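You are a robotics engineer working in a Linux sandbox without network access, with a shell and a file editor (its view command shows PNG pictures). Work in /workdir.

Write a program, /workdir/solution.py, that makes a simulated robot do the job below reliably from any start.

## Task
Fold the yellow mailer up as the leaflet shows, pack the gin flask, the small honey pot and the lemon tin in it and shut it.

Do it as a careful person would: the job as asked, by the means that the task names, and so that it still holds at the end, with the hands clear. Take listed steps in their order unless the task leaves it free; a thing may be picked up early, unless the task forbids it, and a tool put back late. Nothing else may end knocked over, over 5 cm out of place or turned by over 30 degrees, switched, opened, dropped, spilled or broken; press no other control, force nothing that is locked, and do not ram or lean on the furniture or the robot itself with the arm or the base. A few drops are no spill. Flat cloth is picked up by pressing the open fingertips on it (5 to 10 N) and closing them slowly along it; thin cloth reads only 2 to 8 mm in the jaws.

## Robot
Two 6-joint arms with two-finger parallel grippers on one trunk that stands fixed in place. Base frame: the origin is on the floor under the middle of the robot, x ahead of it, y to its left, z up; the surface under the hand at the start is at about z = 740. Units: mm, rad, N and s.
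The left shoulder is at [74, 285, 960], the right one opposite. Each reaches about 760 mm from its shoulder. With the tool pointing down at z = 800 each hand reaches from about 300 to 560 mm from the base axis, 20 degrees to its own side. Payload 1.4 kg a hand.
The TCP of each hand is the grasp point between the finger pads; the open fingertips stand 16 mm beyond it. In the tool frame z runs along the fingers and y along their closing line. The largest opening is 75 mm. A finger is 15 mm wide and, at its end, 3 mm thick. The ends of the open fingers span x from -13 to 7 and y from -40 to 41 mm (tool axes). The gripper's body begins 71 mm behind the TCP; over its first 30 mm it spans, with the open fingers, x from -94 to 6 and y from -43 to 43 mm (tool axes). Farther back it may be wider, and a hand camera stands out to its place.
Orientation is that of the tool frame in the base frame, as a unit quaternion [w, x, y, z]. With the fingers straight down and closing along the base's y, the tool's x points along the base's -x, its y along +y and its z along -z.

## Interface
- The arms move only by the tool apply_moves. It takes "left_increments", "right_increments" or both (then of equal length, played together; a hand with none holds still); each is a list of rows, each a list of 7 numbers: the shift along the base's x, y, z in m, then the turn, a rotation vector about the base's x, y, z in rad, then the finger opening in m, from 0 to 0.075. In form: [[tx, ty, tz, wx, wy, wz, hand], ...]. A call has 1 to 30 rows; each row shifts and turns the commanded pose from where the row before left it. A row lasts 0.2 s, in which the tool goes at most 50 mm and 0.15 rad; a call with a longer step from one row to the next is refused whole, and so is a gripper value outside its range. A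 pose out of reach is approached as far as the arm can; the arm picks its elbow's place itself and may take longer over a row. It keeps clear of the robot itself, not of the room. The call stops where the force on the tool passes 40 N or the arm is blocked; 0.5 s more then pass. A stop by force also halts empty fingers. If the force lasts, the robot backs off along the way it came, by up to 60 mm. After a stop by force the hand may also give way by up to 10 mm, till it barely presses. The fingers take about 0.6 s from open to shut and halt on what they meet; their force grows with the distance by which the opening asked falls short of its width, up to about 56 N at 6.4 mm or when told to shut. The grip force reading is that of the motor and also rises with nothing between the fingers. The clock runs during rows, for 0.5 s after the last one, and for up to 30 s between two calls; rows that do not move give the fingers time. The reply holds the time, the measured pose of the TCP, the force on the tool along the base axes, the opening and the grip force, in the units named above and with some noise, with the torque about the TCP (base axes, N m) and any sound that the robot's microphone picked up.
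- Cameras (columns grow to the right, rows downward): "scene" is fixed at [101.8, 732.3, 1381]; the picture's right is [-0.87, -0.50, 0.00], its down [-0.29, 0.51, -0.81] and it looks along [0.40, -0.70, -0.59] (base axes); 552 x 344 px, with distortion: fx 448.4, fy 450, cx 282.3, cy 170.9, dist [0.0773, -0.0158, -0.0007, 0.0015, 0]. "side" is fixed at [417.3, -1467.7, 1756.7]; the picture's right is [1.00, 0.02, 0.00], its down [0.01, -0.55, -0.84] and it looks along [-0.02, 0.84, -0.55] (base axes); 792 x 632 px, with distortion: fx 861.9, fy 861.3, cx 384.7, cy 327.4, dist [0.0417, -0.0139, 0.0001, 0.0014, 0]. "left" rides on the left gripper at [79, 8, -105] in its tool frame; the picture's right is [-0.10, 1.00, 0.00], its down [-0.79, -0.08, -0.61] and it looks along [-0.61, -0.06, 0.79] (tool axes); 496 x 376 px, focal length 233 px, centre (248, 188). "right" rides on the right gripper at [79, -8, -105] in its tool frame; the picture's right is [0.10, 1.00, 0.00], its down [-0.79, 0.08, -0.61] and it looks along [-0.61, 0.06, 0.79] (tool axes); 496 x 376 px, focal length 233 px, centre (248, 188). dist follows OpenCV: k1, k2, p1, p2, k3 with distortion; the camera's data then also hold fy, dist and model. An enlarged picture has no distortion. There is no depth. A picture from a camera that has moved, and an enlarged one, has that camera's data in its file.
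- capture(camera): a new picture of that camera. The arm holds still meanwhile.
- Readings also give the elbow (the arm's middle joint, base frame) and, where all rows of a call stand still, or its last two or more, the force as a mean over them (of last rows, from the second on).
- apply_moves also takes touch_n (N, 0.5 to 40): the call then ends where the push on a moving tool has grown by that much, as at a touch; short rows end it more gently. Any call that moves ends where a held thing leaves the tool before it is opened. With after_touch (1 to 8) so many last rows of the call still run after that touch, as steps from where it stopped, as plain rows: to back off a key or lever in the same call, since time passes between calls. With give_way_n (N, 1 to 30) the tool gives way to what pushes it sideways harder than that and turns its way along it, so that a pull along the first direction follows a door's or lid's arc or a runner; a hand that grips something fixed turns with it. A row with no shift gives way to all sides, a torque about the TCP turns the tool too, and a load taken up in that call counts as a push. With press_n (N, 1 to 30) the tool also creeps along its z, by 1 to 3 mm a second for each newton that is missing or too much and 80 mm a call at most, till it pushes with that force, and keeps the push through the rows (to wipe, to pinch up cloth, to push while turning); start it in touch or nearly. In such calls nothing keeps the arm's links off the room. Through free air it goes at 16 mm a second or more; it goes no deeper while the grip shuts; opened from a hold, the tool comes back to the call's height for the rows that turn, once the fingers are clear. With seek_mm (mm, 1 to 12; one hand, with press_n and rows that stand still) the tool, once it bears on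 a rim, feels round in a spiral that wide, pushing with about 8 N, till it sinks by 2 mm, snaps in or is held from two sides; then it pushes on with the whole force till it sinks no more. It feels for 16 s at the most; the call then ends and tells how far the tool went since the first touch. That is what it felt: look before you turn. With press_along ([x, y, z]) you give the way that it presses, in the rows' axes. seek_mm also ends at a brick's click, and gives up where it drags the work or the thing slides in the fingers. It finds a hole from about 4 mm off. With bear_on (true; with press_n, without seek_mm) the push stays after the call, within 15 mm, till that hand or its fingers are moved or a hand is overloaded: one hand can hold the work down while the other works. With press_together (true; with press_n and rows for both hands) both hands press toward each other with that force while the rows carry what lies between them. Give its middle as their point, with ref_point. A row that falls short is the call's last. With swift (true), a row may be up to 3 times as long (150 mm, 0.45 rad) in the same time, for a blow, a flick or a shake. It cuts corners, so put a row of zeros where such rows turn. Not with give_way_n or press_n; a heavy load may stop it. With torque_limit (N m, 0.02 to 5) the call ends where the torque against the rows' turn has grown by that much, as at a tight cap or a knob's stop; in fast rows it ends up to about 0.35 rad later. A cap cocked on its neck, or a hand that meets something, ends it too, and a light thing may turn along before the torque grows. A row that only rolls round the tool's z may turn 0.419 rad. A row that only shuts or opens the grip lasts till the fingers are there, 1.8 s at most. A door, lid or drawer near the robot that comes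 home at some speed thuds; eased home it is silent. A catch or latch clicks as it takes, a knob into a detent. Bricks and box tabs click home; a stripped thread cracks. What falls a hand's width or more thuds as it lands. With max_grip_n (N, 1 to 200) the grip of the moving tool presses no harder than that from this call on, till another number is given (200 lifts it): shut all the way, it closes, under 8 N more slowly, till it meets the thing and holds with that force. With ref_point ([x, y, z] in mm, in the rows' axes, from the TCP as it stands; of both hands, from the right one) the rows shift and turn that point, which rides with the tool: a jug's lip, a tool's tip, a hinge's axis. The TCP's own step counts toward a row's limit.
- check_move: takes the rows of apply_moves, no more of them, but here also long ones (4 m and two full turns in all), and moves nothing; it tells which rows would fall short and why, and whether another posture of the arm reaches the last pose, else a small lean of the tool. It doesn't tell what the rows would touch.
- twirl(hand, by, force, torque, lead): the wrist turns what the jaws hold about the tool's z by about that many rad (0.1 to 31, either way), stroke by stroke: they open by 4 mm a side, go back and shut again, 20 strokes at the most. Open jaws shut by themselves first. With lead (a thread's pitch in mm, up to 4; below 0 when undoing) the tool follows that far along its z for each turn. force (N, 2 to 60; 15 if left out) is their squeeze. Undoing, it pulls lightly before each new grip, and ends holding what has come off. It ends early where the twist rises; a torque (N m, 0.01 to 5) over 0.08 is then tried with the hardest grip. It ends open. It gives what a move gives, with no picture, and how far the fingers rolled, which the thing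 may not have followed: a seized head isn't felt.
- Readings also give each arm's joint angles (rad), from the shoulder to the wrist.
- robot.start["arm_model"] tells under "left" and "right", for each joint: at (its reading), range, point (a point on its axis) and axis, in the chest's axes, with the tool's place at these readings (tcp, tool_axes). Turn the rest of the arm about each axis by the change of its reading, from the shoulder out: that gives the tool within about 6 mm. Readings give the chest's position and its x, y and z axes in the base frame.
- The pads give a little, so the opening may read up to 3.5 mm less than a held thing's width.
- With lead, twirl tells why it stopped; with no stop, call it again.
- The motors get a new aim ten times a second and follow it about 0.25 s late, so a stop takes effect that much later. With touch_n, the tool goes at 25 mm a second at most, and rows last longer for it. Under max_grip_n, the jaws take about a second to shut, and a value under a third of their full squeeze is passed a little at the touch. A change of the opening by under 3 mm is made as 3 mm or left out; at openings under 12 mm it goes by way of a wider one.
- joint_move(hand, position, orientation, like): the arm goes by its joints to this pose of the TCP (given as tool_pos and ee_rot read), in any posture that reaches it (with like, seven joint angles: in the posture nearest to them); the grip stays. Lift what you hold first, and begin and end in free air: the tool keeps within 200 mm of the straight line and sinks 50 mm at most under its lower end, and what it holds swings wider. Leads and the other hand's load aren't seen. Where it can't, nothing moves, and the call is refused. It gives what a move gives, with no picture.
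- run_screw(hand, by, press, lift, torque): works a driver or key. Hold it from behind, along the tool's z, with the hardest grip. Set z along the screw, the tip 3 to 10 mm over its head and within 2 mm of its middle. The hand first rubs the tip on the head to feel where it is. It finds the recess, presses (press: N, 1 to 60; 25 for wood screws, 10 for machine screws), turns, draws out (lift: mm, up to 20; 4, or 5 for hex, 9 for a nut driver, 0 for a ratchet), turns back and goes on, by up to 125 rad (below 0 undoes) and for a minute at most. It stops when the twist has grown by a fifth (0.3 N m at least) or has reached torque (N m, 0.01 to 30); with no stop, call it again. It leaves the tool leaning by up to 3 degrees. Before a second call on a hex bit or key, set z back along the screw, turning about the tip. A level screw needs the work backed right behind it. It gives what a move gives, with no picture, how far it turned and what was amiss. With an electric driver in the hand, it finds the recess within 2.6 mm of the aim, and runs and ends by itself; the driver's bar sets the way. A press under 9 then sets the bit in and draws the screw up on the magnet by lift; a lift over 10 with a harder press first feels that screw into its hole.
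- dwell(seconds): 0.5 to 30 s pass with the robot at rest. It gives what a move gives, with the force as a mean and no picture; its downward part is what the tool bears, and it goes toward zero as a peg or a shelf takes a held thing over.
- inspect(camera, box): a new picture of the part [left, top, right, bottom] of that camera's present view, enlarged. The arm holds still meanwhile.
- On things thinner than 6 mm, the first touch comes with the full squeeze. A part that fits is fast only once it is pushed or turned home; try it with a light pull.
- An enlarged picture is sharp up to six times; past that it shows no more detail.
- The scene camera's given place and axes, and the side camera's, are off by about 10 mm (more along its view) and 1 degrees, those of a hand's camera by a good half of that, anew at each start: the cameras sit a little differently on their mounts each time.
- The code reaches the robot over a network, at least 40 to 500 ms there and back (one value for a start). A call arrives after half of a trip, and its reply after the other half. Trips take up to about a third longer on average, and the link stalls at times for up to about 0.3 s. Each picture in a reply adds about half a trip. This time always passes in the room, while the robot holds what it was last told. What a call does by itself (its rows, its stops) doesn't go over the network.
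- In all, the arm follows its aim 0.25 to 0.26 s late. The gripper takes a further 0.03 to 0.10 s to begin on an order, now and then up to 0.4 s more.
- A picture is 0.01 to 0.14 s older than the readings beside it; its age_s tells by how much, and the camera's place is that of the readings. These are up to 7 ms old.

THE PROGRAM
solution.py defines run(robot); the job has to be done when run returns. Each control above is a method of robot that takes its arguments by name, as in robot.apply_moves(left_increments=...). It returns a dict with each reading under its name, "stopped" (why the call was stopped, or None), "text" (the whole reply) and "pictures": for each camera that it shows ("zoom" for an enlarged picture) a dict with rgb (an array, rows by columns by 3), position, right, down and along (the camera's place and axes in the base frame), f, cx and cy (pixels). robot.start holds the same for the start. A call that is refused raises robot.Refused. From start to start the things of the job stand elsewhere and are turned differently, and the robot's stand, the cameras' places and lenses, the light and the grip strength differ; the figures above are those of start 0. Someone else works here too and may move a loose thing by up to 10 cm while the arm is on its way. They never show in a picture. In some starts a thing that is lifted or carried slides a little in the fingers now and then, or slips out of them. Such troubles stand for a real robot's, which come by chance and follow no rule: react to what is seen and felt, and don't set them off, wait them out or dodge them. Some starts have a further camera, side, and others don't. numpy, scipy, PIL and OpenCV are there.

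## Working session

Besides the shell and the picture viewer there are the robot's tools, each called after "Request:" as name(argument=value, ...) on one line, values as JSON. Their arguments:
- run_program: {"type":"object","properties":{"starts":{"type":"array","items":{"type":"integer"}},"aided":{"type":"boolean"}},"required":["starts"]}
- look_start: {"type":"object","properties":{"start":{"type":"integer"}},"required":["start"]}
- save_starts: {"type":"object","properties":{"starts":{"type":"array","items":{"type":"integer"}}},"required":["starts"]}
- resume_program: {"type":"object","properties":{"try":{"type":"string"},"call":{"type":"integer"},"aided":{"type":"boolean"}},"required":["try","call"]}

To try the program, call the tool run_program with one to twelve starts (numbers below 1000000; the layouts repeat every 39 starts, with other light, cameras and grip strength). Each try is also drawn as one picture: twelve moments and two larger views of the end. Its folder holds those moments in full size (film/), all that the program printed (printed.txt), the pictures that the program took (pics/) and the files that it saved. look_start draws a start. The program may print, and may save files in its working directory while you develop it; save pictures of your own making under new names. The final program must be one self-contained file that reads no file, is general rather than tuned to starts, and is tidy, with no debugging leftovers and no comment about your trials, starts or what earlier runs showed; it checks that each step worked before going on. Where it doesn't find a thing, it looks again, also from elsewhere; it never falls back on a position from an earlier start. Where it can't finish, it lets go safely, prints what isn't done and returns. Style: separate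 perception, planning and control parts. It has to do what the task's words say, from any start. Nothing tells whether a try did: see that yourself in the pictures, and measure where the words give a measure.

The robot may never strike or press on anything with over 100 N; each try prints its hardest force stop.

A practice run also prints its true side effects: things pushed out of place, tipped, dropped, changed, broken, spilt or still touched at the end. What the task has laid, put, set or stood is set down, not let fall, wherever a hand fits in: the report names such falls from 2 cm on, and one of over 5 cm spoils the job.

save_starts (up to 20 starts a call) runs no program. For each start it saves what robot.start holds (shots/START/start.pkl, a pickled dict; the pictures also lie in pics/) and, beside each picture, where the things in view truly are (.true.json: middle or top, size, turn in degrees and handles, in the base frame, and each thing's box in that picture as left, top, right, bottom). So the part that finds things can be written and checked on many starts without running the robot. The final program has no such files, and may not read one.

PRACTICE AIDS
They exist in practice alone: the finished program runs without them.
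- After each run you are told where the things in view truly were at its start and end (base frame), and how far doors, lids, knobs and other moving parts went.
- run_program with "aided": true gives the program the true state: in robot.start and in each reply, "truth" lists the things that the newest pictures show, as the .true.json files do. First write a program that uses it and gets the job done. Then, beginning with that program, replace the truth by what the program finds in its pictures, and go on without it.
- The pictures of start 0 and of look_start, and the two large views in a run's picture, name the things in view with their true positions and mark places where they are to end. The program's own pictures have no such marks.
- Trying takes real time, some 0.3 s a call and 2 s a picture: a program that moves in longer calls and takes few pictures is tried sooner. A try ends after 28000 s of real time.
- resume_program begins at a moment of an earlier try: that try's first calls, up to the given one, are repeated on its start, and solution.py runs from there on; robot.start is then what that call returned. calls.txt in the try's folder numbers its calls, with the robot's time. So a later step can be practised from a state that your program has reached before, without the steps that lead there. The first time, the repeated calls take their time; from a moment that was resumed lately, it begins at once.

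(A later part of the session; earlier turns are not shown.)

View /workdir/v/a.png

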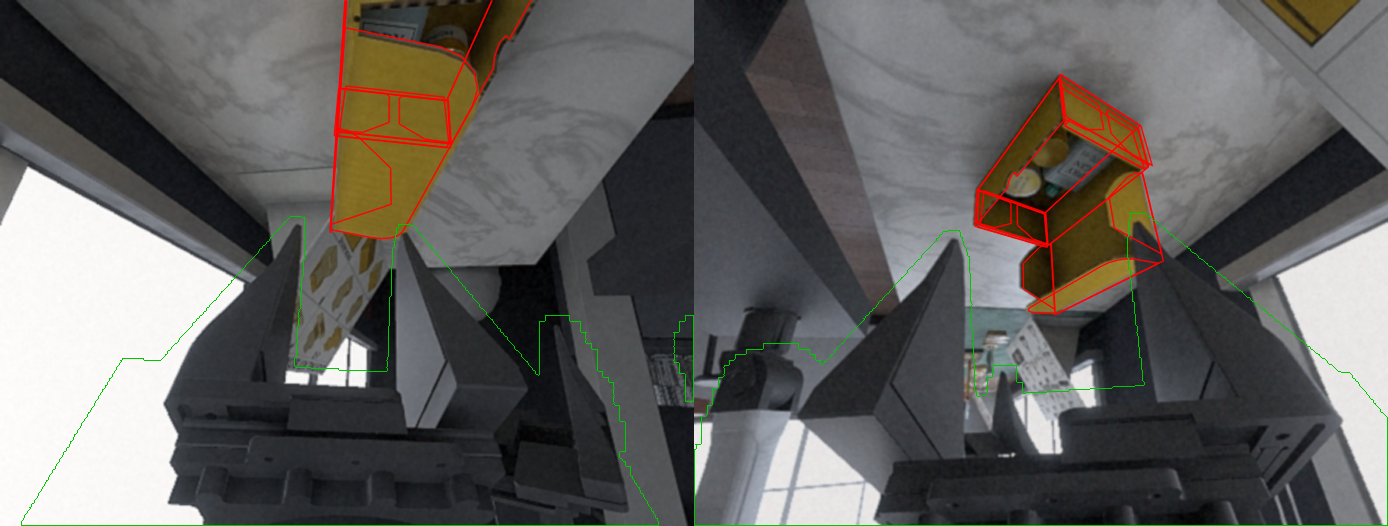

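```bash
cd /workdir && wc -l src/*.py && cat src/80_lid.py && cat dev/opt.py
```

```text
   115 src/10_geometry.py
   112 src/20_arm.py
   166 src/30_mailer.py
   382 src/40_vision.py
    54 src/42_track.py
   149 src/45_find.py
   385 src/50_plan.py
   419 src/60_control.py
   102 src/70_survey.py
    51 src/72_things.py
    96 src/74_flat.py
   160 src/76_walls.py
    58 src/78_pack.py
   146 src/80_lid.py
   182 src/90_job.py
  2577 total


# ======================================================================================
# Skills: creasing the wings and the tuck flap, and shutting the lid
# ======================================================================================

LID_CREASE = vec(0, 54, 58)
RELEASE_ANGLE = 68


def pinch_wing(stance):
    def aim():
        return on_wing(stance.angle('wing'), stance.angle('lid'), np.clip(stance.angle('wing'), 12, 88), width=40)

    stance.approach(lambda: aim().back(50), {'wing': 5})
    stance.move(aim(), step=12)
    stance.pinch(0.8, 5.5, 'a wing')
    stance.expect({'wing': np.clip(stance.angle('wing'), 12, 88)})


def twist_wings(rig):
    """With a wing in each hand, crease one that is still flat and bend back one that is folded too far."""
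    moves, rests = {}, {}
    for stance in Stance(rig, RIGHT), Stance(rig, LEFT):
        start = stance.angle('wing')
        pinch_wing(stance)
        held = stance.angle('wing')
        peak, end, rests[stance] = (88, 55, 43) if start < 25 else (72, 80, 88) if start > 100 else (held, held, start)
        moves[stance] = [on_wing(fold, stance.angle('lid')) for fold, in between([[held], [peak], [end]], (6, 3))]
    together(rig, moves, step=8)
    for stance, fold in rests.items():
        stance.release(26, 45)
        stance.expect({'wing': fold})


def fold_wing(rig, side):
    """Squeeze a creased wing against the lid, so far that it springs back to stand just past square."""
    worker, holder = Stance(rig, side), Stance(rig, -side)
    pinch_side(holder)
    holder.move(Goal(force=-5 * Z))

    def aim():
        return round_wing(worker.angle('wing') - 13, worker.angle('lid'), 12)

    worker.approach(lambda: aim().moved(38 * X), {'wing': 5}, 2, exact=False)
    worker.move(aim(), free=True)
    rig.settle(side)
    start, lid = worker.angle('wing'), worker.angle('lid')
    worker.move(*[round_wing(fold, lid, np.interp(fold, (125, 165), (14, CARD / 2)),
                             force=-np.interp(fold, (45, 90, 135, 165), (0, 2.5, 2.5, 1)) * X)
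                  for fold in np.linspace(start, 165, 9)], step=8)
    worker.pinch(2.8, 14, 'the folded wing')
    worker.move(*[round_wing(fold, lid, 6, force=NO_FORCE) for fold in (160, 140, 120, 100)],
                round_wing(80, lid, 8).moved(40 * X), step=10)
    worker.expect({'wing': 97})
    holder.release(30, 45)


def pinch_tuck_flat(worker, slant):
    """Fold the creased tuck flap right over and pinch it to the lid."""
    def aim():
        return round_tuck(min(90, worker.angle('tuck')) - 18, worker.angle('lid'), 16, slant)

    worker.approach(lambda: aim().back(35), {'tuck': 5, 'lid': 4}, 2, exact=False)
    worker.move(aim(), free=True)
    worker.rig.settle(worker.side)
    start, lid = worker.angle('tuck'), worker.angle('lid')
    worker.move(*[round_tuck(fold, lid, np.interp(fold, (90, 125), (14, CARD / 2)), slant,
                             force=np.interp(fold - start, (0, 30, 70), (0, 3.5, 6)) * vec(0, 0.12, -1))
                  for fold in np.linspace(start, 170, 10)], step=8)
    worker.pinch(2.8, 14, 'the folded tuck flap')
    worker.expect({'tuck': 170})


def open_tuck(worker, slant):
    """Let the pinched tuck flap spring back."""
    lid = worker.angle('lid')
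    worker.move(*[round_tuck(fold, lid, 8, slant, force=NO_FORCE) for fold in (160, 140, 120, 100)], step=10)
    worker.move(round_tuck(80, lid, 12, slant).back(35))
    worker.expect({'tuck': 97})


def fold_tuck(rig, side, slant):
    """Twist the tuck flap over and squeeze it flat, while the other hand steadies the lid by a wing."""
    worker, holder = Stance(rig, side), Stance(rig, -side)
    pinch_wing(holder)

    def aim():
        return on_tuck(worker.angle('tuck'), worker.angle('lid'), max(22, worker.angle('tuck')), width=50)

    if worker.angle('tuck') < 38:
        worker.approach(lambda: aim().moved((0, -8, 35)), shift=2)
        worker.move(aim(), step=12)
        worker.pinch(0.8, 5.5, 'the tuck flap')
        keys = (45, -3), (70, -8), (96, -14), (78, -7), (60, 0)
        together(rig, {worker: [on_tuck(*key) for key in keys], holder: [on_wing(holder.angle('wing'), lid) for _, lid in keys]}, step=8)
        worker.release(50, 45)
        worker.expect({'tuck': 44, 'lid': 0})
    pinch_tuck_flat(worker, slant)
    open_tuck(worker, slant)
    holder.release(26, 45)


def lower_lid(worker, slant):
    """Swing the pinched lid down in stages. If a wing catches on a side wall, raise it again."""
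    held, start = worker.now.moved(-worker.lag()), worker.angle('lid')

    def swing(begin, end):
        worker.move(*[held.swung(LID_CREASE, X, lid - start, force=-np.interp(lid, (20, 60), (5, 1)) * Z)
                      for lid in np.linspace(begin, end, 4)[1:]], step=6, hold=1)

    stages = [start] + [lid for lid in (34, 46, 57) if lid > start + 5] + [RELEASE_ANGLE]
    for begin, end in zip(stages, stages[1:]):
        swing(begin, end)
        if worker.lag()[2] < -12:
            swing(end, 0)
            worker.rig.expect(worker.rig.world.mailer.bent({'lid': 0, 'wingR': 70, 'wingL': 70}))
            open_tuck(worker, slant)
            raise Setback('a wing caught on a side wall')
    worker.expect({'lid': RELEASE_ANGLE})


def press_home(presser):
    presser.move(*[on_lid(lid, weight=weight) for lid, weight in ((80, 3), (86, 5), (90, 7), (92, 12))], step=5, hold=3)
    presser.move(on_lid(90), on_lid(90, 50), step=10)
    presser.expect({'lid': 90, 'tuck': 90})


def shut_lid(rig, side, slant):
    """Lower the lid with the tuck flap pinched to it; the other hand keeps it down while the flap springs in behind the front wall."""
    worker, presser = Stance(rig, side), Stance(rig, -side)
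    pinch_tuck_flat(worker, slant)
    lower_lid(worker, slant)
    presser.approach(lambda: on_lid(RELEASE_ANGLE, 30, x=45), {'lid': 4}, 4)
    presser.move(on_lid(RELEASE_ANGLE, 6, x=45), on_lid(RELEASE_ANGLE, weight=2, x=45), step=6)
    worker.move(Goal(width=14, force=NO_FORCE), hold=2)
    worker.move(worker.now.back(30, width=20), worker.now.back(70), step=6)
    worker.expect({'tuck': 105})
    rest(rig, side)
    press_home(presser)


def press_lid(rig, side):
    presser = Stance(rig, side)
    presser.approach(lambda: on_lid(presser.angle('lid'), 35), {'lid': 5}, 2)
    press_home(presser)
dict(cheat=1,setbacks=1,freeze=1,looks=0,resume=['110'],trace=('fold_wing','fold_tuck','pinch_tuck_flat','shut_lid','lower_lid','press_home'),until='x')
```

```bash
cd /workdir && cat src/60_control.py
```

```text
# ======================================================================================
# Control
# ======================================================================================

FELL_SHORT = 'a row fell short'


class Hand:
    """The state of one arm's control. Its soft joints are led by their friction and the wanted push."""
    STIFFNESS = vec(80, 80, 80, 12, 10, 10) * 1000
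    FRICTION = vec(5, 11, 9, 7.5, 7, 5.5) / 1000

    def __init__(self, side, reading):
        self.arm, self.name = ARMS[side], NAMES[side]
        self.calibration = Calibration(self.arm)
        self.lag, self.bias, self.load = self.FRICTION.copy(), np.zeros(6), None
        self.read(reading)
        self.reset(self.width)

    def read(self, reading):
        self.joints = np.array(reading[self.name + '_joint angles'])[Arm.JOINTS]
        self.width = reading[self.name + '_width']
        self.push = np.array(reading[self.name + '_contact_force'])

    def true_joints(self):
        return self.joints + self.calibration.offsets(self.joints) - Calibration.PLAY * self.slack

    def reset(self, width):
        """Take up the arm where it is, as the robot does after a stop."""
        self.command, self.slack, self.bias = self.joints.copy(), np.zeros(6), np.zeros(6)
        self.doubt = 0.6
        self.rebase(width)

    def rebase(self, width):
        self.q = self.true_joints()
        self.goal = Goal(*self.arm.pose(self.q), width, NO_FORCE)

    def tip(self, at=NO_FORCE):
        place, turn = self.pose()
        return place + turn @ at

    def pose(self):
        return self.arm.pose(self.true_joints())

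    def opening(self, width):
        """How far the fingers stand apart when told this width."""
        return np.maximum(width, self.load.thing.size[1] if self.load else 0)

    def spheres(self, q, width):
        return self.arm.spheres(q, self.opening(width))

    def give(self, direction, at):
        """How many mm the hand gives way per newton along a direction."""
        levers = self.arm.levers(self.q, self.goal.place + self.goal.turn @ at)
        return ((levers @ direction) ** 2 / self.STIFFNESS).sum()

    def commands(self, path, forces):
        """Joint commands that make the arm follow these true joint angles and push with these forces."""
        slack, slacks = self.slack, []
        for step in np.diff(np.vstack([self.q, path]), axis=0):
            slack = np.clip(slack + step / 0.002, -1, 1)
            slacks.append(slack)
        torque = (self.arm.levers(path) @ forces[..., None])[..., 0]
        readings = path - self.calibration.offsets(path - self.calibration.offsets(path))
        commands = readings + (self.lag + Calibration.PLAY) * slacks + self.bias + torque / self.STIFFNESS
        return np.clip(commands, Arm.LOW + 0.015, Arm.HIGH - 0.015), slack

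    def adapt(self):
        """Learn friction and sag from where a free move ended, and after a stop what the robot took for its command."""
        error = np.clip(self.command - self.joints - self.lag * self.slack - self.bias, -0.012, 0.012)
        self.command, self.doubt = self.command - self.doubt * error, self.doubt / (1 + self.doubt)
        self.lag = np.clip(self.lag + 0.07 * error * self.slack, 0.3 * self.FRICTION, 2.2 * self.FRICTION)
        self.bias = self.bias + 0.07 * error


class Rig:
    """Moves the two hands along checked paths and takes pictures with their cameras."""
    ROOM, GAP, SPARE = -0.01, -2, 0

    def __init__(self, robot):
        self.robot, self.world, self.heard, self.hiccups = robot, World(), '', 0
        self.hands = {side: Hand(side, robot.start) for side in NAMES}

    def hull(self, side):
        hand = self.hands[side]
        return hand.spheres(hand.q, hand.goal.width)

    def move(self, goals, step=25, hold=0, free=False, **options):
        """Lead the hands through their waypoints, side by side; free says that nothing is touched."""
        goals = {side: way if isinstance(way, list) else [way] for side, way in goals.items()}
        last = {side: self.hands[side].goal for side in goals}
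        rows = {side: [] for side in goals}
        for k in range(max(map(len, goals.values()))):
            ahead = {side: way[min(k, len(way) - 1)].after(last[side]) for side, way in goals.items()}
            twist = {side: vector_of(ahead[side].turn @ last[side].turn.T) for side in goals}
            count = max(max(norm(ahead[side].place - last[side].place) / step, norm(twist[side]) / 0.11,
                            norm(ahead[side].force - last[side].force) / 5, 1) for side in goals)
            share = np.linspace(0, 1, int(np.ceil(count)) + 1)[1:]
            for side, (a, b) in ((side, (last[side], ahead[side])) for side in goals):
                rows[side].append((a.place + share[:, None] * (b.place - a.place),
                                   spin(unit(twist[side]), share * norm(twist[side])) @ a.turn,
                                   np.full(len(share), b.width), a.force + share[:, None] * (b.force - a.force)))
            last = ahead
        plans = {}
        for side, parts in rows.items():
            places, turns, widths, forces = (np.concatenate(part) for part in zip(*parts))
            path, room = ARMS[side].solve(places, turns)
            if room.min() < self.ROOM and room[room.argmin():].min() < room[0] - 1e-3 or room[-1] < self.ROOM:
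                raise Infeasible(f'the {NAMES[side]} hand cannot reach')
            plans[side] = path, widths, forces
        self.check(plans)
        self.play(plans, last, hold, free, options)

    def check(self, plans):
        hulls = {side: self.hands[side].spheres(*plans[side][:2]) if side in plans else self.hull(side) for side in NAMES}
        gaps = {'the other arm': arm_gap(hulls[RIGHT], hulls[LEFT]) - 4}
        for side, (path, _, forces) in plans.items():
            commands = self.hands[side].commands(path, forces)[0]
            gaps[f'the robot with its {NAMES[side]} hand'] = body_gap(ARMS[side], commands) - self.SPARE
            gaps[f'the counter with its {NAMES[side]} hand'] = counter_gap(hulls[side]) - self.SPARE
            gaps[f'a fixture with its {NAMES[side]} hand'] = clearance(hulls[side], RADII, self.world.fixtures) - 6 - self.SPARE
        for what, gap in gaps.items():
            if gap.min() < min(self.GAP, gap[0] - 1) or gap[-1] < min(self.GAP, gap[0]):
                raise Infeasible('a move would meet ' + what)

    def router(self, side, width):
        hand = self.hands[side]
        return Router(hand.arm, hand.calibration.offsets(hand.q), hand.opening(width), self.world.solids(), self.hull(-side), hand.load)

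    def travel(self, side, goal):
        """Bring a hand to a pose through free air, round whatever is in the way."""
        hand = self.hands[side]
        goal = replace(goal, force=NO_FORCE).after(hand.goal)
        end, room = hand.arm.solve(goal.place, goal.turn)
        router = self.router(side, goal.width)
        self.require(room > self.ROOM, f'the {hand.name} hand cannot reach', Infeasible)
        self.require(router.gaps(end) > self.GAP - 4, f'the {hand.name} hand has no room', Infeasible)
        stops = self.route(router, hand.q, end)
        if stops is None:
            raise Infeasible(f'the {hand.name} hand finds no free way')
        path = np.vstack([router.line(a, b)[1:] for a, b in zip([hand.q] + stops, stops)])
        self.play({side: (path, np.full(len(path), goal.width), np.zeros((len(path), 3)))}, {side: goal}, 0, True, {})

    def route(self, router, start, end):
        return router.route(start, end)

    def play(self, plans, goals, hold, free, options):
        """Turn joint paths into rows and send them."""
        commands, slacks, rows = {}, {}, []
        for side, (path, widths, forces) in plans.items():
            hand = self.hands[side]
            commands[side], slacks[side] = hand.commands(path, forces)
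            places, turns = hand.arm.pose(np.vstack([hand.command, commands[side]]))
            shifts = np.diff(places - TIP * turns[..., 2], axis=0) / 1000
            twists = vector_of(turns[1:] @ np.swapaxes(turns[:-1], 1, 2))
            rows.append(np.column_stack([shifts, twists, np.clip(widths, 0, OPEN) / 1000]))
        rows = np.stack(rows, 1)
        parts = np.maximum(norm(rows[..., :3]) / 0.049, norm(rows[..., 3:6]) / 0.148).max(1).astype(int) + 1
        rows[..., :6] /= parts[:, None, None]
        rows = np.concatenate([np.repeat(rows, parts, 0)] + [rows[-1:] * np.eye(7)[6]] * hold)
        for first in range(0, len(rows), 30):
            increments = {NAMES[side] + '_increments': rows[first:first + 30, k].tolist() for k, side in enumerate(plans)}
            trouble = self.send(increments, options)
            if trouble:
                return self.interrupted(trouble, goals)
        self.hiccups = 0
        for side, hand in ((side, self.hands[side]) for side in plans):
            hand.command, hand.slack, hand.q, hand.goal = commands[side][-1], slacks[side], plans[side][0][-1], goals[side]
            if free:
                hand.adapt()

    def send(self, increments, options):
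        """Send rows; tells what cut them short, if anything did."""
        try:
            reply = self.robot.apply_moves(**increments, **options)
        except self.robot.Refused as refusal:
            return f'refused: {refusal}'
        for hand in self.hands.values():
            hand.read(reply)
        self.heard += ' '.join(line for line in reply['text'].split('\n') if line.startswith('heard'))
        return reply['stopped'] or (FELL_SHORT if 'short by' in reply['text'] else None)

    def interrupted(self, trouble, goals):
        """After a stop both arms are taken up anew; card that snaps out of the jaws is no reason to give up."""
        wanted = {side: goals.get(side, hand.goal) for side, hand in self.hands.items()}
        for side, hand in self.hands.items():
            hand.reset(wanted[side].width)
        self.hiccups += 1
        if self.hiccups > 3 or not (trouble == FELL_SHORT or 'held thing' in trouble and not any(h.load for h in self.hands.values())):
            raise Setback(trouble)
        self.move(wanted, step=8)

    def settle(self, side, tolerance=1.8):
        """Repeat the last free waypoint until the hand stands on it."""
        hand = self.hands[side]
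        for _ in range(3):
            error = norm(hand.tip() - hand.goal.place)
            if error < tolerance:
                return
            if error > 25:
                raise Setback(f'the {hand.name} hand is held up')
            hand.q, hand.doubt = hand.true_joints(), max(hand.doubt, 0.4 * (error > 4))
            self.move({side: Goal()}, free=True)

    def view(self, side, picture=None):
        """What a hand's camera sees now."""
        hand, other = self.hands[side], self.hands[-side]
        picture = picture or self.robot.capture(camera=hand.name)['pictures'][hand.name]
        q = other.true_joints()
        joints = other.arm.chain(q)[2]
        limbs = np.vstack([np.linspace(joints[k], joints[k + 1], 7) for k in (1, 2)])
        spheres = [np.c_[other.arm.spheres(q, other.width), RADII], np.insert(limbs, 3, 45, 1)]
        if hand.load:
            spheres.append(hand.load.spheres(*hand.pose()))
        return View(picture, hand.calibration, hand.slack, hand.width, np.vstack(spheres))

    def look(self, side, unsure, shift=3., free=False):
        """Bring what is known of the mailer up to date; unsure gives the creases that may be far off.

        A free hand that sees the mailer well refines its calibration too.
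        """
        mailer, hand, view = self.world.mailer, self.hands[side], self.view(side)
        doubt = {**doubts(mailer, shift), **unsure}
        fit = Fit(mailer, doubt, [view])
        self.require(fit.quality > 0.35 or fit.expected < 25, 'the mailer is not as expected')
        if free and fit.quality > 0.7 and fit.found > 40:
            before = hand.true_joints()
            fit = Fit(mailer, doubt, [view], learn=True)
            fit.teach()
            hand.q = hand.q + hand.true_joints() - before
            hand.goal = Goal(*hand.arm.pose(hand.q)).after(hand.goal)
        self.world.mailer = fit.mailer

    def pose(self, side):
        """Where a hand truly is."""
        return self.hands[side].pose()

    def expect(self, mailer):
        self.world.mailer = mailer

    def confirm(self, condition):
        return condition

    def require(self, condition, complaint, kind=Setback):
        if not (condition if kind is Infeasible else self.confirm(condition)):
            raise kind(complaint)

    def spot(self, side, name):
        """Look closely at a thing that a hand is about to take; tells how far it is from where it was."""
        world, view = self.world, self.view(side)
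        thing, colours = world.things.pop(name), Colours(view, world)
        found = polish(thing, [colours])
        if norm(found.foot - thing.foot) > 8 or colours.match(found)[0] < 0.5:
            found = find_things(world.unpacked(), [view], world).get(name)
        self.require(found and norm(found.foot - thing.foot) < 140, f'the {name} is not where it was')
        world.things[name] = found
        return norm(found.foot - thing.foot)

    def keep_clear(self, side, goals, blocks, fingers=True):
        """Make sure that at these waypoints the arm touches none of the blocks, with its fingers or apart from them."""
        hand = self.hands[side]
        goals = [goal.after(hand.goal) for goal in goals]
        q, _ = hand.arm.solve(np.array([goal.place for goal in goals]), np.array([goal.turn for goal in goals]))
        parts = fingers | ~FINGER
        gaps = clearance(hand.spheres(q, [goal.width for goal in goals])[:, parts], RADII[parts], blocks)
        self.require(gaps.min() > self.GAP + self.SPARE / 3, 'the hand has no room', Infeasible)


class Rehearsal(Rig):
    """Goes through a skill without moving, to learn whether it can be done and what room it takes."""

    def __init__(self, rig, pose=None, things=()):
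        world = rig.world
        self.world = replace(world, mailer=world.mailer.at(*(world.mailer.pose if pose is None else pose)), packed=dict(world.packed),
                             things={name: thing for name, thing in world.things.items() if name in things})
        self.hands, self.heard, self.trace = {side: copy.copy(hand) for side, hand in rig.hands.items()}, '', []
        self.ROOM, self.SPARE = (0.035, 3) if pose is None else (0.07, 10)
        self.expect(self.world.mailer)
        for side, hand in self.hands.items() if pose is not None else ():
            hand.goal = resting(side)
            hand.q = hand.arm.solve(hand.goal.place, hand.goal.turn)[0]

    def passes(self, skill):
        try:
            skill(self)
        except Infeasible:
            return False
        return True

    def swept(self):
        """Spheres round all that came low over the counter: x, y, z, radius."""
        parts = [np.insert(part.rim(), 3, 8, 1) if isinstance(part, Mailer) else part for part in self.trace]
        spheres = np.vstack(parts)
        return spheres[spheres[:, 2] - spheres[:, 3] < TABLE + 60]

    def route(self, router, start, end):
        return [end]

    def travel(self, side, goal):
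        count = len(self.trace)
        super().travel(side, goal)
        self.trace[count] = self.trace[count][-len(RADII):]

    def play(self, plans, goals, hold, free, options):
        for side, (path, widths, _) in plans.items():
            hand = self.hands[side]
            hand.q, hand.goal = path[-1], goals[side]
            centres = hand.spheres(path, widths).reshape(-1, 3)
            self.trace.append(np.column_stack([centres, np.tile(RADII, len(path))]))

    def expect(self, mailer):
        self.world.mailer = mailer
        self.trace.append(mailer)

    def pose(self, side):
        return self.hands[side].goal.place, self.hands[side].goal.turn

    def settle(self, side, tolerance=None):
        pass

    def look(self, side, unsure, shift=None, free=None):
        pass

    def spot(self, side, name):
        return 0

    def confirm(self, condition):
        return True


class Stance:
    """One hand at one end of the mailer.

    Skills are written in the mailer's frame, for its right end. A stance mirrors them to the
    left end, and with flip from front to back.
    """

    def __init__(self, rig, side, end=None, flip=1):
        self.rig, self.side, self.end, self.flip, self.hand = rig, side, end or side, flip, rig.hands[side]
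        self.handed = vec(1, self.end * flip, 1)

    @property
    def frame(self):
        return self.rig.world.mailer.turn * [self.end, self.flip, 1]

    @property
    def now(self):
        """The hand's last waypoint."""
        goal, frame = self.hand.goal, self.frame
        return Goal((goal.place - self.rig.world.mailer.centre) @ frame, frame.T @ goal.turn * self.handed, goal.width)

    def lag(self):
        """The way from the hand to its last waypoint."""
        return (self.hand.goal.place - self.rig.pose(self.side)[0]) @ self.frame

    def outward(self, goal):
        """A waypoint of this stance in the base frame."""
        frame, centre = self.frame, self.rig.world.mailer.centre
        maps = dict(place=lambda v: centre + frame @ v, turn=lambda v: frame @ v * self.handed,
                    force=lambda v: frame @ v, at=lambda v: v * self.handed)
        return replace(goal, **{key: f(getattr(goal, key)) for key, f in maps.items() if getattr(goal, key) is not None})

    def crease(self, name):
        if self.flip < 0:
            name = name.replace('front', 'back') if 'front' in name else name.replace('back', 'front')
        return name if name in PANELS else name + ENDS[self.end]

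    def angle(self, name):
        return self.rig.world.mailer.angles[self.crease(name)]

    def expect(self, angles):
        self.rig.expect(self.rig.world.mailer.bent({self.crease(name): angle for name, angle in angles.items()}))

    def look(self, unsure=(), shift=3., free=False):
        self.rig.look(self.side, {self.crease(name): doubt for name, doubt in dict(unsure).items()}, shift, free)

    def move(self, *goals, **options):
        self.rig.move({self.side: [self.outward(goal) for goal in goals]}, **options)

    def travel(self, goal):
        self.rig.travel(self.side, self.outward(goal))

    def approach(self, aim, unsure=(), shift=3., exact=True):
        """Travel to the waypoint that aim() gives and look; if exact, stand where it then is."""
        self.travel(aim())
        self.look(unsure, shift, free=True)
        if exact:
            self.move(aim(), free=True)
            self.rig.settle(self.side)

    def pinch(self, low, high, what):
        """Shut the fingers and make sure by their opening that they hold something."""
        self.move(Goal(width=0), hold=3, max_grip_n=200)
        self.rig.require(low < self.hand.width < high, f'the fingers missed {what}')

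    def release(self, width, distance):
        self.move(Goal(width=width, force=NO_FORCE), hold=2)
        self.move(self.now.back(distance))

    def keep_clear(self, goals, panels, fingers=True):
        blocks = [block for block in self.rig.world.mailer.blocks() if block.name.startswith(panels)]
        self.rig.keep_clear(self.side, [self.outward(goal) for goal in goals], blocks, fingers)

    def follow(self, steps, force=0., most=16.):
        """Push through waypoints, each with its direction, as hard as it takes to keep up with them."""
        for goal, direction in steps:
            self.move(replace(goal, force=force * direction), step=6)
            at = NO_FORCE if goal.at is None else goal.at * self.handed
            lag = (self.outward(goal).place - self.hand.tip(at)) @ self.frame @ direction
            force = np.clip(force + 0.8 * lag / self.hand.give(self.frame @ direction, at), 0, most)
        return force


def together(rig, moves, **options):
    """Move both hands at once; moves gives the waypoints for each stance."""
    rig.move({stance.side: [stance.outward(goal) for goal in goals] for stance, goals in moves.items()}, **options)
```

```bash
cd /workdir && grep -n "^def on_wing" -A95 src/50_plan.py | head -120; cat src/90_job.py
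```

```text
345:def on_wing(fold, lid=0, twist=None, **rest):
346-    """A pinch on a wing, from above and outside; twist is the fold that the hand is turned for, if another."""
347-    def pinch(angle):
348-        return on_panel('wingR', {'back': 90, 'lid': lid, 'wingR': angle}, (100, 176, 0),
349-                        (-sin(62), -cos(62)), (cos(62), -sin(62)), **rest)
350-
351-    return replace(pinch(fold), turn=pinch(fold if twist is None else twist).turn)
352-
353-
354-def round_flap(fold):
355-    """A fingertip's place on the outer face of a flap of the lid: beyond its crease, and ahead of the lid."""
356-    return max(-28, 34 * cos(fold) + CARD / 2 * sin(fold)), 34 * sin(fold) - CARD / 2 * cos(fold) + 3 * max(0, -cos(fold))
357-
358-
359-def round_wing(fold, lid, behind, **rest):
360-    """One fingertip on the outer face of a folding wing, and the other so far behind the lid."""
361-    beyond, ahead = round_flap(fold)
362-    return on_panel('lid', {'back': 90, 'lid': lid}, (82 + beyond, 172, (ahead - behind) / 2),
363-                    (-sin(66), -cos(66)), (cos(66), -sin(66)), width=ahead + behind, **rest)
364-
365-
366-def on_tuck(fold, lid, twist=None, **rest):
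367-    """A pinch on the tuck flap, as on_wing."""
368-    def pinch(angle):
369-        return on_panel('tuck', {'back': 90, 'lid': lid, 'tuck': angle}, (38, 248, 0),
370-                        (-cos(70), -sin(70)), (sin(70), -cos(70)), **rest)
371-
372-    return replace(pinch(fold), turn=pinch(fold if twist is None else twist).turn)
373-
374-
375-def round_tuck(fold, lid, behind, slant, **rest):
376-    """One fingertip on the outer face of the folding tuck flap, and the other so far behind the lid."""
377-    beyond, ahead = round_flap(fold)
378-    return on_panel('lid', {'back': 90, 'lid': lid}, (0, 216.7 + beyond, (ahead - behind) / 2),
379-                    (-sin(slant), -cos(slant)), (cos(slant), -sin(slant)), width=ahead + behind, at=5 * X, **rest)
380-
381-
382-def on_lid(lid, gap=CARD / 2, weight=0., x=30):
383-    """Shut fingers on the lid near its front edge, bearing down on it."""
384-    place, _ = outside_of('lid', {'back': 90, 'lid': lid}, (x, 192), gap + 3 * cos(lid))
385-    return Goal(place, facing(90, 35), 0, -weight * Z, 4 * X)

# ======================================================================================
# The job
# ======================================================================================

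@dataclass
class Work:
    """A step of the job: the ways to do it, the mailer's best pose for it, and how near to that is near enough."""
    name: str
    ways: list
    pose: tuple
    slack: float = 30.
    makeshifts: object = ()
    things: tuple = ()


def first_ear_ways():
    """Every way to crease an ear, for a blank that lies askew."""
    braces = list(itertools.product((90, 45, 0, 135, -45, 180, -90, -135), (35, 15)))
    for brace, pitch, flip, wall, side, end in itertools.product(braces, (0, 15, 30), (1, -1), (-1, 1), NAMES, ENDS):
        yield partial(crease_ear, side=side, end=end, flip=flip, wall=wall, pitch=pitch, brace=brace)


def folding_work(mailer):
    """The next step toward an open tray with both sides locked, or None."""
    angles, locked, square = mailer.angles, mailer.locked(), (410, 0, -90)
    if locked:
        return Work('lock the second side', [partial(lock_second_side, side=-locked[0])], square) if len(locked) == 1 else None
    ears = [partial(crease_ear, side=end, end=end, flip=1, wall=wall, pitch=pitch)
            for pitch in (0, 15) for end in ENDS for wall in (-1, 1)
            if angles[f'{WALLS[wall]} ear{ENDS[end]}'] < 72 and abs(angles[WALLS[wall]]) < 12]
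    flaps = [partial(crease_flap, side=end, pitch=pitch) for pitch in (0, 15) for end in ENDS
             if sum(angles[name + ENDS[end]] for name in ('outer', 'top', 'inner')) < 10]
    if len(ears) == 8:
        return Work('crease the first ear', ears, square, makeshifts=first_ear_ways())
    if ears or flaps:
        return Work('crease the ears and flaps', ears + flaps, square, 60)
    if angles['front'] < 33:
        return Work('crease the front wall', [partial(crease_front_wall, side=side, strokes=strokes)
                                              for strokes in FRONT_STROKES for side in (LEFT, RIGHT)], square)
    return Work('lock the first side', [partial(lock_first_side, side=side, strokes=strokes, slant=slant)
                                        for slant in (25, 42) for strokes in BACK_STROKES for side in NAMES], square)


def packing_work(rig):
    """The next step toward having all things in the tray, or None."""
    world = rig.world
    if 'flask' in world.packed and world.packed['flask'][1] < 15:
        return Work('make room before the flask', [partial(make_room, side=side, pitch=pitch)
                                                   for pitch in (10, 20, 0) for side in NAMES], (395, 0, -45), 300)
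    for name in world.unpacked():
        rig.require(name in world.things, f'the {name} was not found')
        side, flask = RIGHT if world.things[name].y < 0 else LEFT, name == 'flask'
        grips = handy_grips(rig, side, name, PACKING_PITCHES[name])
        if not grips:
            return Work(f'fetch the {name}', [plan_parking(rig, name, Rehearsal(rig).swept())], world.mailer.pose, things=SIZES)
        ways = [partial(pack_flask, side=side, grip=grip) if flask else partial(pack_round, side=side, name=name, grip=grip)
                for grip in grips]
        return Work(f'pack the {name}', ways, (395, 0, -90 - side * (45 if flask else 30)), 150, things=[name])
    return None


def shutting_work(mailer):
    """The next step toward a shut lid, or None."""
    angles, square = mailer.angles, (391, 0, -90)
    wings = {end: angles['wing' + mark] for end, mark in ENDS.items()}
    if angles['lid'] > 62 and angles['tuck'] > 78:
        return Work('press the lid home', [partial(press_lid, side=side) for side in NAMES], square, 300) if angles['lid'] < 87 else None
    if angles['lid'] < 25:
        if min(wings.values()) < 25:
            return Work('crease the wings', [partial(twist_wings)], square)
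        if angles['tuck'] < 75:
            return Work('fold the tuck flap in', [partial(fold_tuck, side=side, slant=slant) for slant in (35, 45) for side in NAMES], square)
        if min(wings.values()) < 75:
            return Work('fold a wing in', [partial(fold_wing, side=end) for end in ENDS if wings[end] < 75], square)
    return Work('shut the lid', [partial(shut_lid, side=side, slant=slant) for slant in (32, 25, 42) for side in NAMES], (412, -10, -107))


def next_work(rig):
    return folding_work(rig.world.mailer) or packing_work(rig) or shutting_work(rig.world.mailer)


def handles(mailer):
    """The ways to take hold of the mailer and slide it, the plainest first."""
    sides = [(side, end) for end in ENDS for side in (end, -end)]
    sides.sort(key=lambda pair: -pair[0] * pair[1] * sin(-mailer.yaw))
    if mailer.locked():
        return [partial(slide_by_side, side=side, end=end, pitch=pitch)
                for pitch in (46, 35, 20) for side, end in sides if end in mailer.locked()]
    ears = [(side, end, wall) for wall in sorted(WALLS, key=lambda wall: mailer.angles[WALLS[wall]] > 12)
            for side, end in sides if mailer.angles[f'{WALLS[wall]} ear{ENDS[end]}'] > 72]
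    return [partial(slide_by_ear, side=side, end=end, flip=flip, wall=wall * flip, pitch=pitch)
            for flip in (1, -1) for pitch in (10, 30, -10) for side, end, wall in ears]


def first_feasible(rig, ways, pose=None, things=()):
    return next((way for way in ways if way and Rehearsal(rig, pose, things).passes(way)), None)


def plan_slide(rig, target):
    """A slide that takes the mailer to the target, or at least a good part of the way."""
    paths = list(itertools.islice(slides(rig.world, target), 4))
    cuts = [poses[:int(np.ceil(share * len(poses)))] for share in (1, 0.7, 0.45, 0.25) for poses in paths]
    return first_feasible(rig, (partial(handle, poses=poses) for poses in cuts for handle in handles(rig.world.mailer)
                                if pose_gap(rig.world.mailer.pose, poses[-1]) > 8))


def plan_work(rig, work):
    """The work itself if it can be done where the mailer lies, or else a slide to where it can."""
    world, wanted, dead_ends = rig.world, vec(*work.pose), 0
    here = first_feasible(rig, work.ways, things=work.things)
    for target in poses_near(world, wanted) if handles(world.mailer) else ():
        if dead_ends > 2 or here and pose_gap(world.mailer.pose, wanted) < pose_gap(target, wanted) + work.slack:
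            break
        if first_feasible(rig, work.ways, target, work.things):
            slide = plan_slide(rig, target)
            if slide:
                return slide
            dead_ends += 1
    skill = here or first_feasible(rig, work.makeshifts)
    rig.require(skill, f'no way was found to {work.name}', Infeasible)
    return skill


def handy_grips(rig, side, name, pitches):
    """The grips with which a hand can take a thing where it is."""
    return [grip for grip in grips_of(name, side, pitches)
            if Rehearsal(rig, things=SIZES).passes(partial(pick, side=side, name=name, yaw=grip[0], pitch=grip[1]))]


def plan_parking(rig, name, swept):
    """A way to set a thing down clear of the swept spheres, where it is easy to take again."""
    world, thing = rig.world, rig.world.things[name]
    for side in sorted(NAMES, key=lambda side: side * thing.y):
        grips = handy_grips(rig, side, name, (10, 0, 25, 40, 50))
        for spot in itertools.islice(parking_places(world, thing, swept, vec(410, 0)), 40 * bool(grips)):
            for grip, heading in itertools.product(grips[:3], side * vec(15, 50, -20)):
                flask = name == 'flask'
                target = Thing(name, *spot[:2], heading - grip[0] * flask)
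                way = partial(park, side=side, name=name, grip=grip, target=target, yaw=grip[0] if flask else heading)
                handy = grasp_of(target, way.keywords['yaw'], 5).after(rig.hands[side].goal)
                if ARMS[side].solve(handy.place, handy.turn)[1] > 0.15 and Rehearsal(rig, things=SIZES).passes(way):
                    return way
    return None


def plan(rig, work):
    """The next skill to run: first of all, whatever stands in the way of the work is set aside."""
    skill = plan_work(rig, work)
    subjects = work.things if skill in work.ways else ()
    rehearsal = Rehearsal(rig, things=subjects)
    rehearsal.passes(skill)
    swept = rehearsal.swept()
    blocking = [name for name, thing in rig.world.things.items() if name not in subjects and room_for(thing, swept) < 8]
    return next(filter(None, (plan_parking(rig, name, swept) for name in blocking)), skill)


def let_go(rig):
    """Open both hands where they are, without pushing, and draw them back."""
    for side, hand in rig.hands.items():
        with contextlib.suppress(Setback):
            hand.load = None
            hand.reset(hand.width)
            rig.move({side: Goal(width=min(OPEN, hand.width + 14))}, hold=3, max_grip_n=200)
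            if hand.goal.place[2] < TABLE + 240:
                rig.move({side: hand.goal.back(50)}, step=12)


def run(robot):
    rig, setbacks = Rig(robot), 0
    survey(rig)
    for _ in range(70):
        work = next_work(rig)
        if work is None or setbacks > 8:
            break
        try:
            plan(rig, work)(rig)
        except Setback as setback:
            print(f'Setback while trying to {work.name}: {setback}.')
            setbacks += 1
            let_go(rig)
        take_stock(rig)
```

```bash
cd /workdir && cat src/30_mailer.py | head -120; cat runs/116_start29/log.txt | cut -c1-170 | tail -50
```

```text
# ======================================================================================
# Models: the mailer and the things that go in it
# ======================================================================================

CARD = 3.0
ENDS = {RIGHT: 'R', LEFT: 'L'}
LOCKED = {'outer': 90, 'top': 81, 'inner': 99, 'front ear': 90, 'back ear': 90}


def mailer_panels():
    """Each panel of the flat blank: parent, point and axis of its crease, and outline.

    The mailer's frame lies in the middle of its base, x toward the right wall, y toward the lid.
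    """
    def whole(half):
        return half + [(-x, y) for x, y in half[::-1]]

    ear = [(90, 57.4), (136, 57.4), (139, 60.8), (139, 93), (114.5, 108), (90, 109.3)]
    wing = [(82, 114), (92, 117), (102.5, 125.3), (129.6, 158.3), (129.6, 192.7), (82, 209.6)]
    tuck = [(76.6, 216.7), (76.6, 249), (75, 256.5), (70.7, 263), (64.2, 267.3), (56.6, 268.8)]
    panels = {
        'base': (None, (0, 0), (1, 0), whole([(93.3, -54), (93.3, 54)])),
        'front': ('base', (0, -54), (-1, 0), whole([(90, -54), (90, -111.2), (10.5, -111.2), (7.4, -103.8), (1, -100.7)])),
        'back': ('base', (0, 54), (1, 0), whole([(90, 54), (90, 112)])),
        'lid': ('back', (0, 112), (1, 0), whole([(82, 112), (82, 216.7)])),
        'tuck': ('lid', (0, 216.7), (1, 0), whole(tuck))}
    for side, end in ENDS.items():
        for name, parent, crease, outline in (
                ('front ear', 'front', 90, [(x, -y) for x, y in ear]),
                ('back ear', 'back', 90, ear),
                ('outer', 'base', 93.3, [(93.3, -55.2), (151.3, -55.2), (151.3, 55.2), (93.3, 55.2)]),
                ('top', 'outer' + end, 151.3, [(151.3, -51.2), (158.2, -51), (158.2, 51), (151.3, 51.2)]),
                ('inner', 'top' + end, 158.2, [(158.2, -51), (213, -48.3), (213, 48.3), (158.2, 51)]),
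                ('wing', 'lid', 82, wing)):
            panels[name + end] = (parent, (side * crease, 0), (0, -side), [(side * x, y) for x, y in outline])
    return {name: (parent, vec(*point, 0), vec(*axis, 0), np.array([(x, y, 0.) for x, y in outline]))
            for name, (parent, point, axis, outline) in panels.items()}


PANELS = mailer_panels()
CREASES = list(PANELS)[1:]
EARS = [name for name in CREASES if 'ear' in name]


def panel_grid(outline):
    """Points spread evenly over a panel."""
    cells = itertools.product(*(np.arange(a + 6, b, 22) for a, b in zip(outline.min(0)[:2], outline.max(0)[:2])))
    return np.array([(*cell, 0) for cell in cells if cv2.pointPolygonTest(outline[:, :2].astype('f4'), cell, False) > 0])


GRIDS = {name: panel_grid(panel[3]) for name, panel in PANELS.items()}


def lineage(name):
    """The panel and all that it hangs on, down to the base."""
    return [] if name == 'base' else [name] + lineage(PANELS[name][0])


def folded(name, angles):
    """Axes and origin, in the mailer's frame, of a panel's flat coordinates at these crease angles."""
    parent, point, axis, _ = PANELS[name]
    if parent is None:
        return np.eye(3), np.zeros(3)
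    turn, origin = folded(parent, angles)
    fold = about(axis, angles.get(name, 0))
    return turn @ fold, origin + turn @ (point - fold @ point)


@dataclass
class Mailer:
    """Where the mailer lies and how far each crease is folded."""
    x: float
    y: float
    yaw: float
    angles: dict = field(default_factory=lambda: dict.fromkeys(CREASES, 0.))

    @property
    def centre(self):
        return vec(self.x, self.y, TABLE + CARD / 2)

    @property
    def turn(self):
        return about(Z, self.yaw)

    @property
    def pose(self):
        return vec(self.x, self.y, self.yaw)

    def at(self, x, y, yaw):
        return Mailer(x, y, yaw, dict(self.angles))

    def bent(self, angles):
        return Mailer(self.x, self.y, self.yaw, {**self.angles, **angles})

    def locked(self):
        """The ends whose side wall is rolled right over."""
        return [end for end, mark in ENDS.items()
                if self.angles['outer' + mark] > 75 and self.angles['top' + mark] + self.angles['inner' + mark] > 160]

    def held(self):
        """The creases that the locked sides hold, and at which angles."""
        held = {name + ENDS[end]: angle for end in self.locked() for name, angle in LOCKED.items()}
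        return {**held, 'front': 89.5, 'back': 89.5} if len(self.locked()) == 2 else held

    def local(self, points):
        return (points - self.centre) @ self.turn

    def frames(self):
        """Axes and origin of every panel's flat coordinates in the base frame."""
        frames = {'base': (self.turn, self.centre)}
        for name in CREASES:
            parent, point, axis, _ = PANELS[name]
            turn, origin = frames[parent]
            fold = about(axis, self.angles[name])
            frames[name] = turn @ fold, origin + turn @ (point - fold @ point)
        return frames

    def outlines(self):
        return [PANELS[name][3] @ turn.T + origin for name, (turn, origin) in self.frames().items()]
RESUME /workdir/runs/110_start29/s520.pkl 0.0020
520 DO fold_tuck s=1 s=35 0.1s
  . 530 fold_tuc r 39,54,194 lag -1,-0,-0 w49.9 box 0,3,-1 front=90 back=90 feR=90 beR=90 oR=90 tR=79 iR=100 wR=40 feL=90 beL=90 oL=90 tL=80 iL=100 wL=42
  . 531 fold_tuc r 39,52,192 lag -1,2,2 w2.2 box 1,10,2 tuck=20 wL=39
  . 532 fold_tuc r 38,29,178 lag 0,-2,1 w1.9 l -92,44,122 lag -3,-2,-0 w1.9 box -1,5,0 tuck=60 wL=42
  . 533 fold_tuc r 37,28,178 lag 1,-1,1 w49.9  tuck=44
  . 534 fold_tuc r 54,-9,197 lag -0,-1,2 w49.9 
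  . 542 pinch_tu r -3,51,138 lag -1,-1,-0 w11.8 box 1,3,1 tuck=162
  . 543 pinch_tu r -3,52,137 lag -1,-2,0 w5.3  tuck=172
  . 546 fold_tuc l -92,41,121 lag -2,-0,1 w25.9  tuck=95
  . 547 fold_tuc l -122,14,141 lag -2,0,2 w25.9 
 551 v4 STOCK q0.88 [399.  -1. -90.] err[ 0.  -3.1 -0.1]  | lid=0 tuck=95 wR=40 wL=41 flask[-22.  24.  12.]y0 pot[-36. -26.  18.] tin[ 33. -21.  10.]
551 DO fold_wing s=1 0.1s
  . 560 fold_win l -85,-11,38 lag -5,-1,-2 w8.6 box 4,4,-0
  . 567 fold_win r 56,47,120 lag -2,-0,-2 w12.8 box -0,3,-0 tuck=92 wR=157
  . 568 fold_win r 56,49,120 lag -2,-1,-2 w4.8  wR=172
  . 569 fold_win r 129,40,118 lag 1,1,0 w40.3  wR=94
  . 570 fold_win l -91,-11,39 lag -4,-3,-3 w29.6 
  . 571 fold_win l -92,-46,67 lag -2,-0,0 w29.6 
 576 v8 STOCK q0.92 [400.  -1. -90.] err[-0.4 -2.7 -0.2] wL=46/41 | lid=0 tuck=88 wR=94 wL=41 flask[-22.  24.  12.]y0 pot[-36. -26.  18.] tin[ 32. -21.  10.]
576 DO fold_wing s=-1 0.1s
  . 585 fold_win r 87,-12,35 lag 3,0,1 w8.6 box -2,5,-0 tuck=88
  . 591 fold_win l -55,49,122 lag 1,-1,-4 w13.0 box 0,2,-0 tuck=85 wL=157
  . 592 fold_win l -56,51,121 lag 2,-3,-3 w5.8  tuck=83 wL=172
  . 593 fold_win l -131,41,120 lag 1,1,-2 w41.8  wL=101
  . 594 fold_win r 90,-14,35 lag 1,-1,1 w29.6 
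  . 595 fold_win r 92,-48,69 lag -1,0,-2 w29.6 
 600 v12 STOCK q0.93 [400.  -0. -90.] err[-0.1 -3.9 -0. ]  | lid=1 tuck=82 wR=93 wL=101 flask[-22.  23.  12.]y0 pot[-36. -26.  18.] tin[ 32. -21.  10.]
600 DO slide_by_side s=1 e=1 p=46 p=[ 412.  -10. -107.] 0.1s
 620 v17 STOCK q0.90 [ 409.  -19. -109.] err[ 0.9 -2.8  0. ] wL=118/101 | lid=1 tuck=82 wR=93 wL=101 flask[-22.  24.  12.]y0 pot[-36. -26.  18.] tin[ 32. -21.  10.]
620 DO shut_lid s=1 s=32 0.1s
625 STOP in row 11 (right hand): the held thing left the tool; the commanded [] pinch_tuck_flat:2317<shut_lid:2381
  . 626 pinch_tu r -4,30,149 lag -0,18,-12 w12.5 l -138,-115,218 lag -0,0,1 w74.7 box -3,15,0 lid=21 tuck=116 tR=81 iR=99
  . 626 pinch_tu r -4,30,149 lag -0,18,-12 w12.5 
  . 627 pinch_tu r -8,34,149 lag 4,14,-12 w0.0 box -5,28,-1 lid=35 tuck=99
PRINT Setback while trying to shut the lid: the fingers missed the folded tuck flap.
   at ['shut_lid:2381', 'pinch_tuck_flat:2320', 'pinch:1758', 'require:1610'] front=90 back=89 lid=35 tuck=99 feR=90 beR=90 oR=90 tR=81 iR=99 wR=93 feL=90 beL=90 oL=90 tL
END calls 627 cpu 4 clock 1386.6
```

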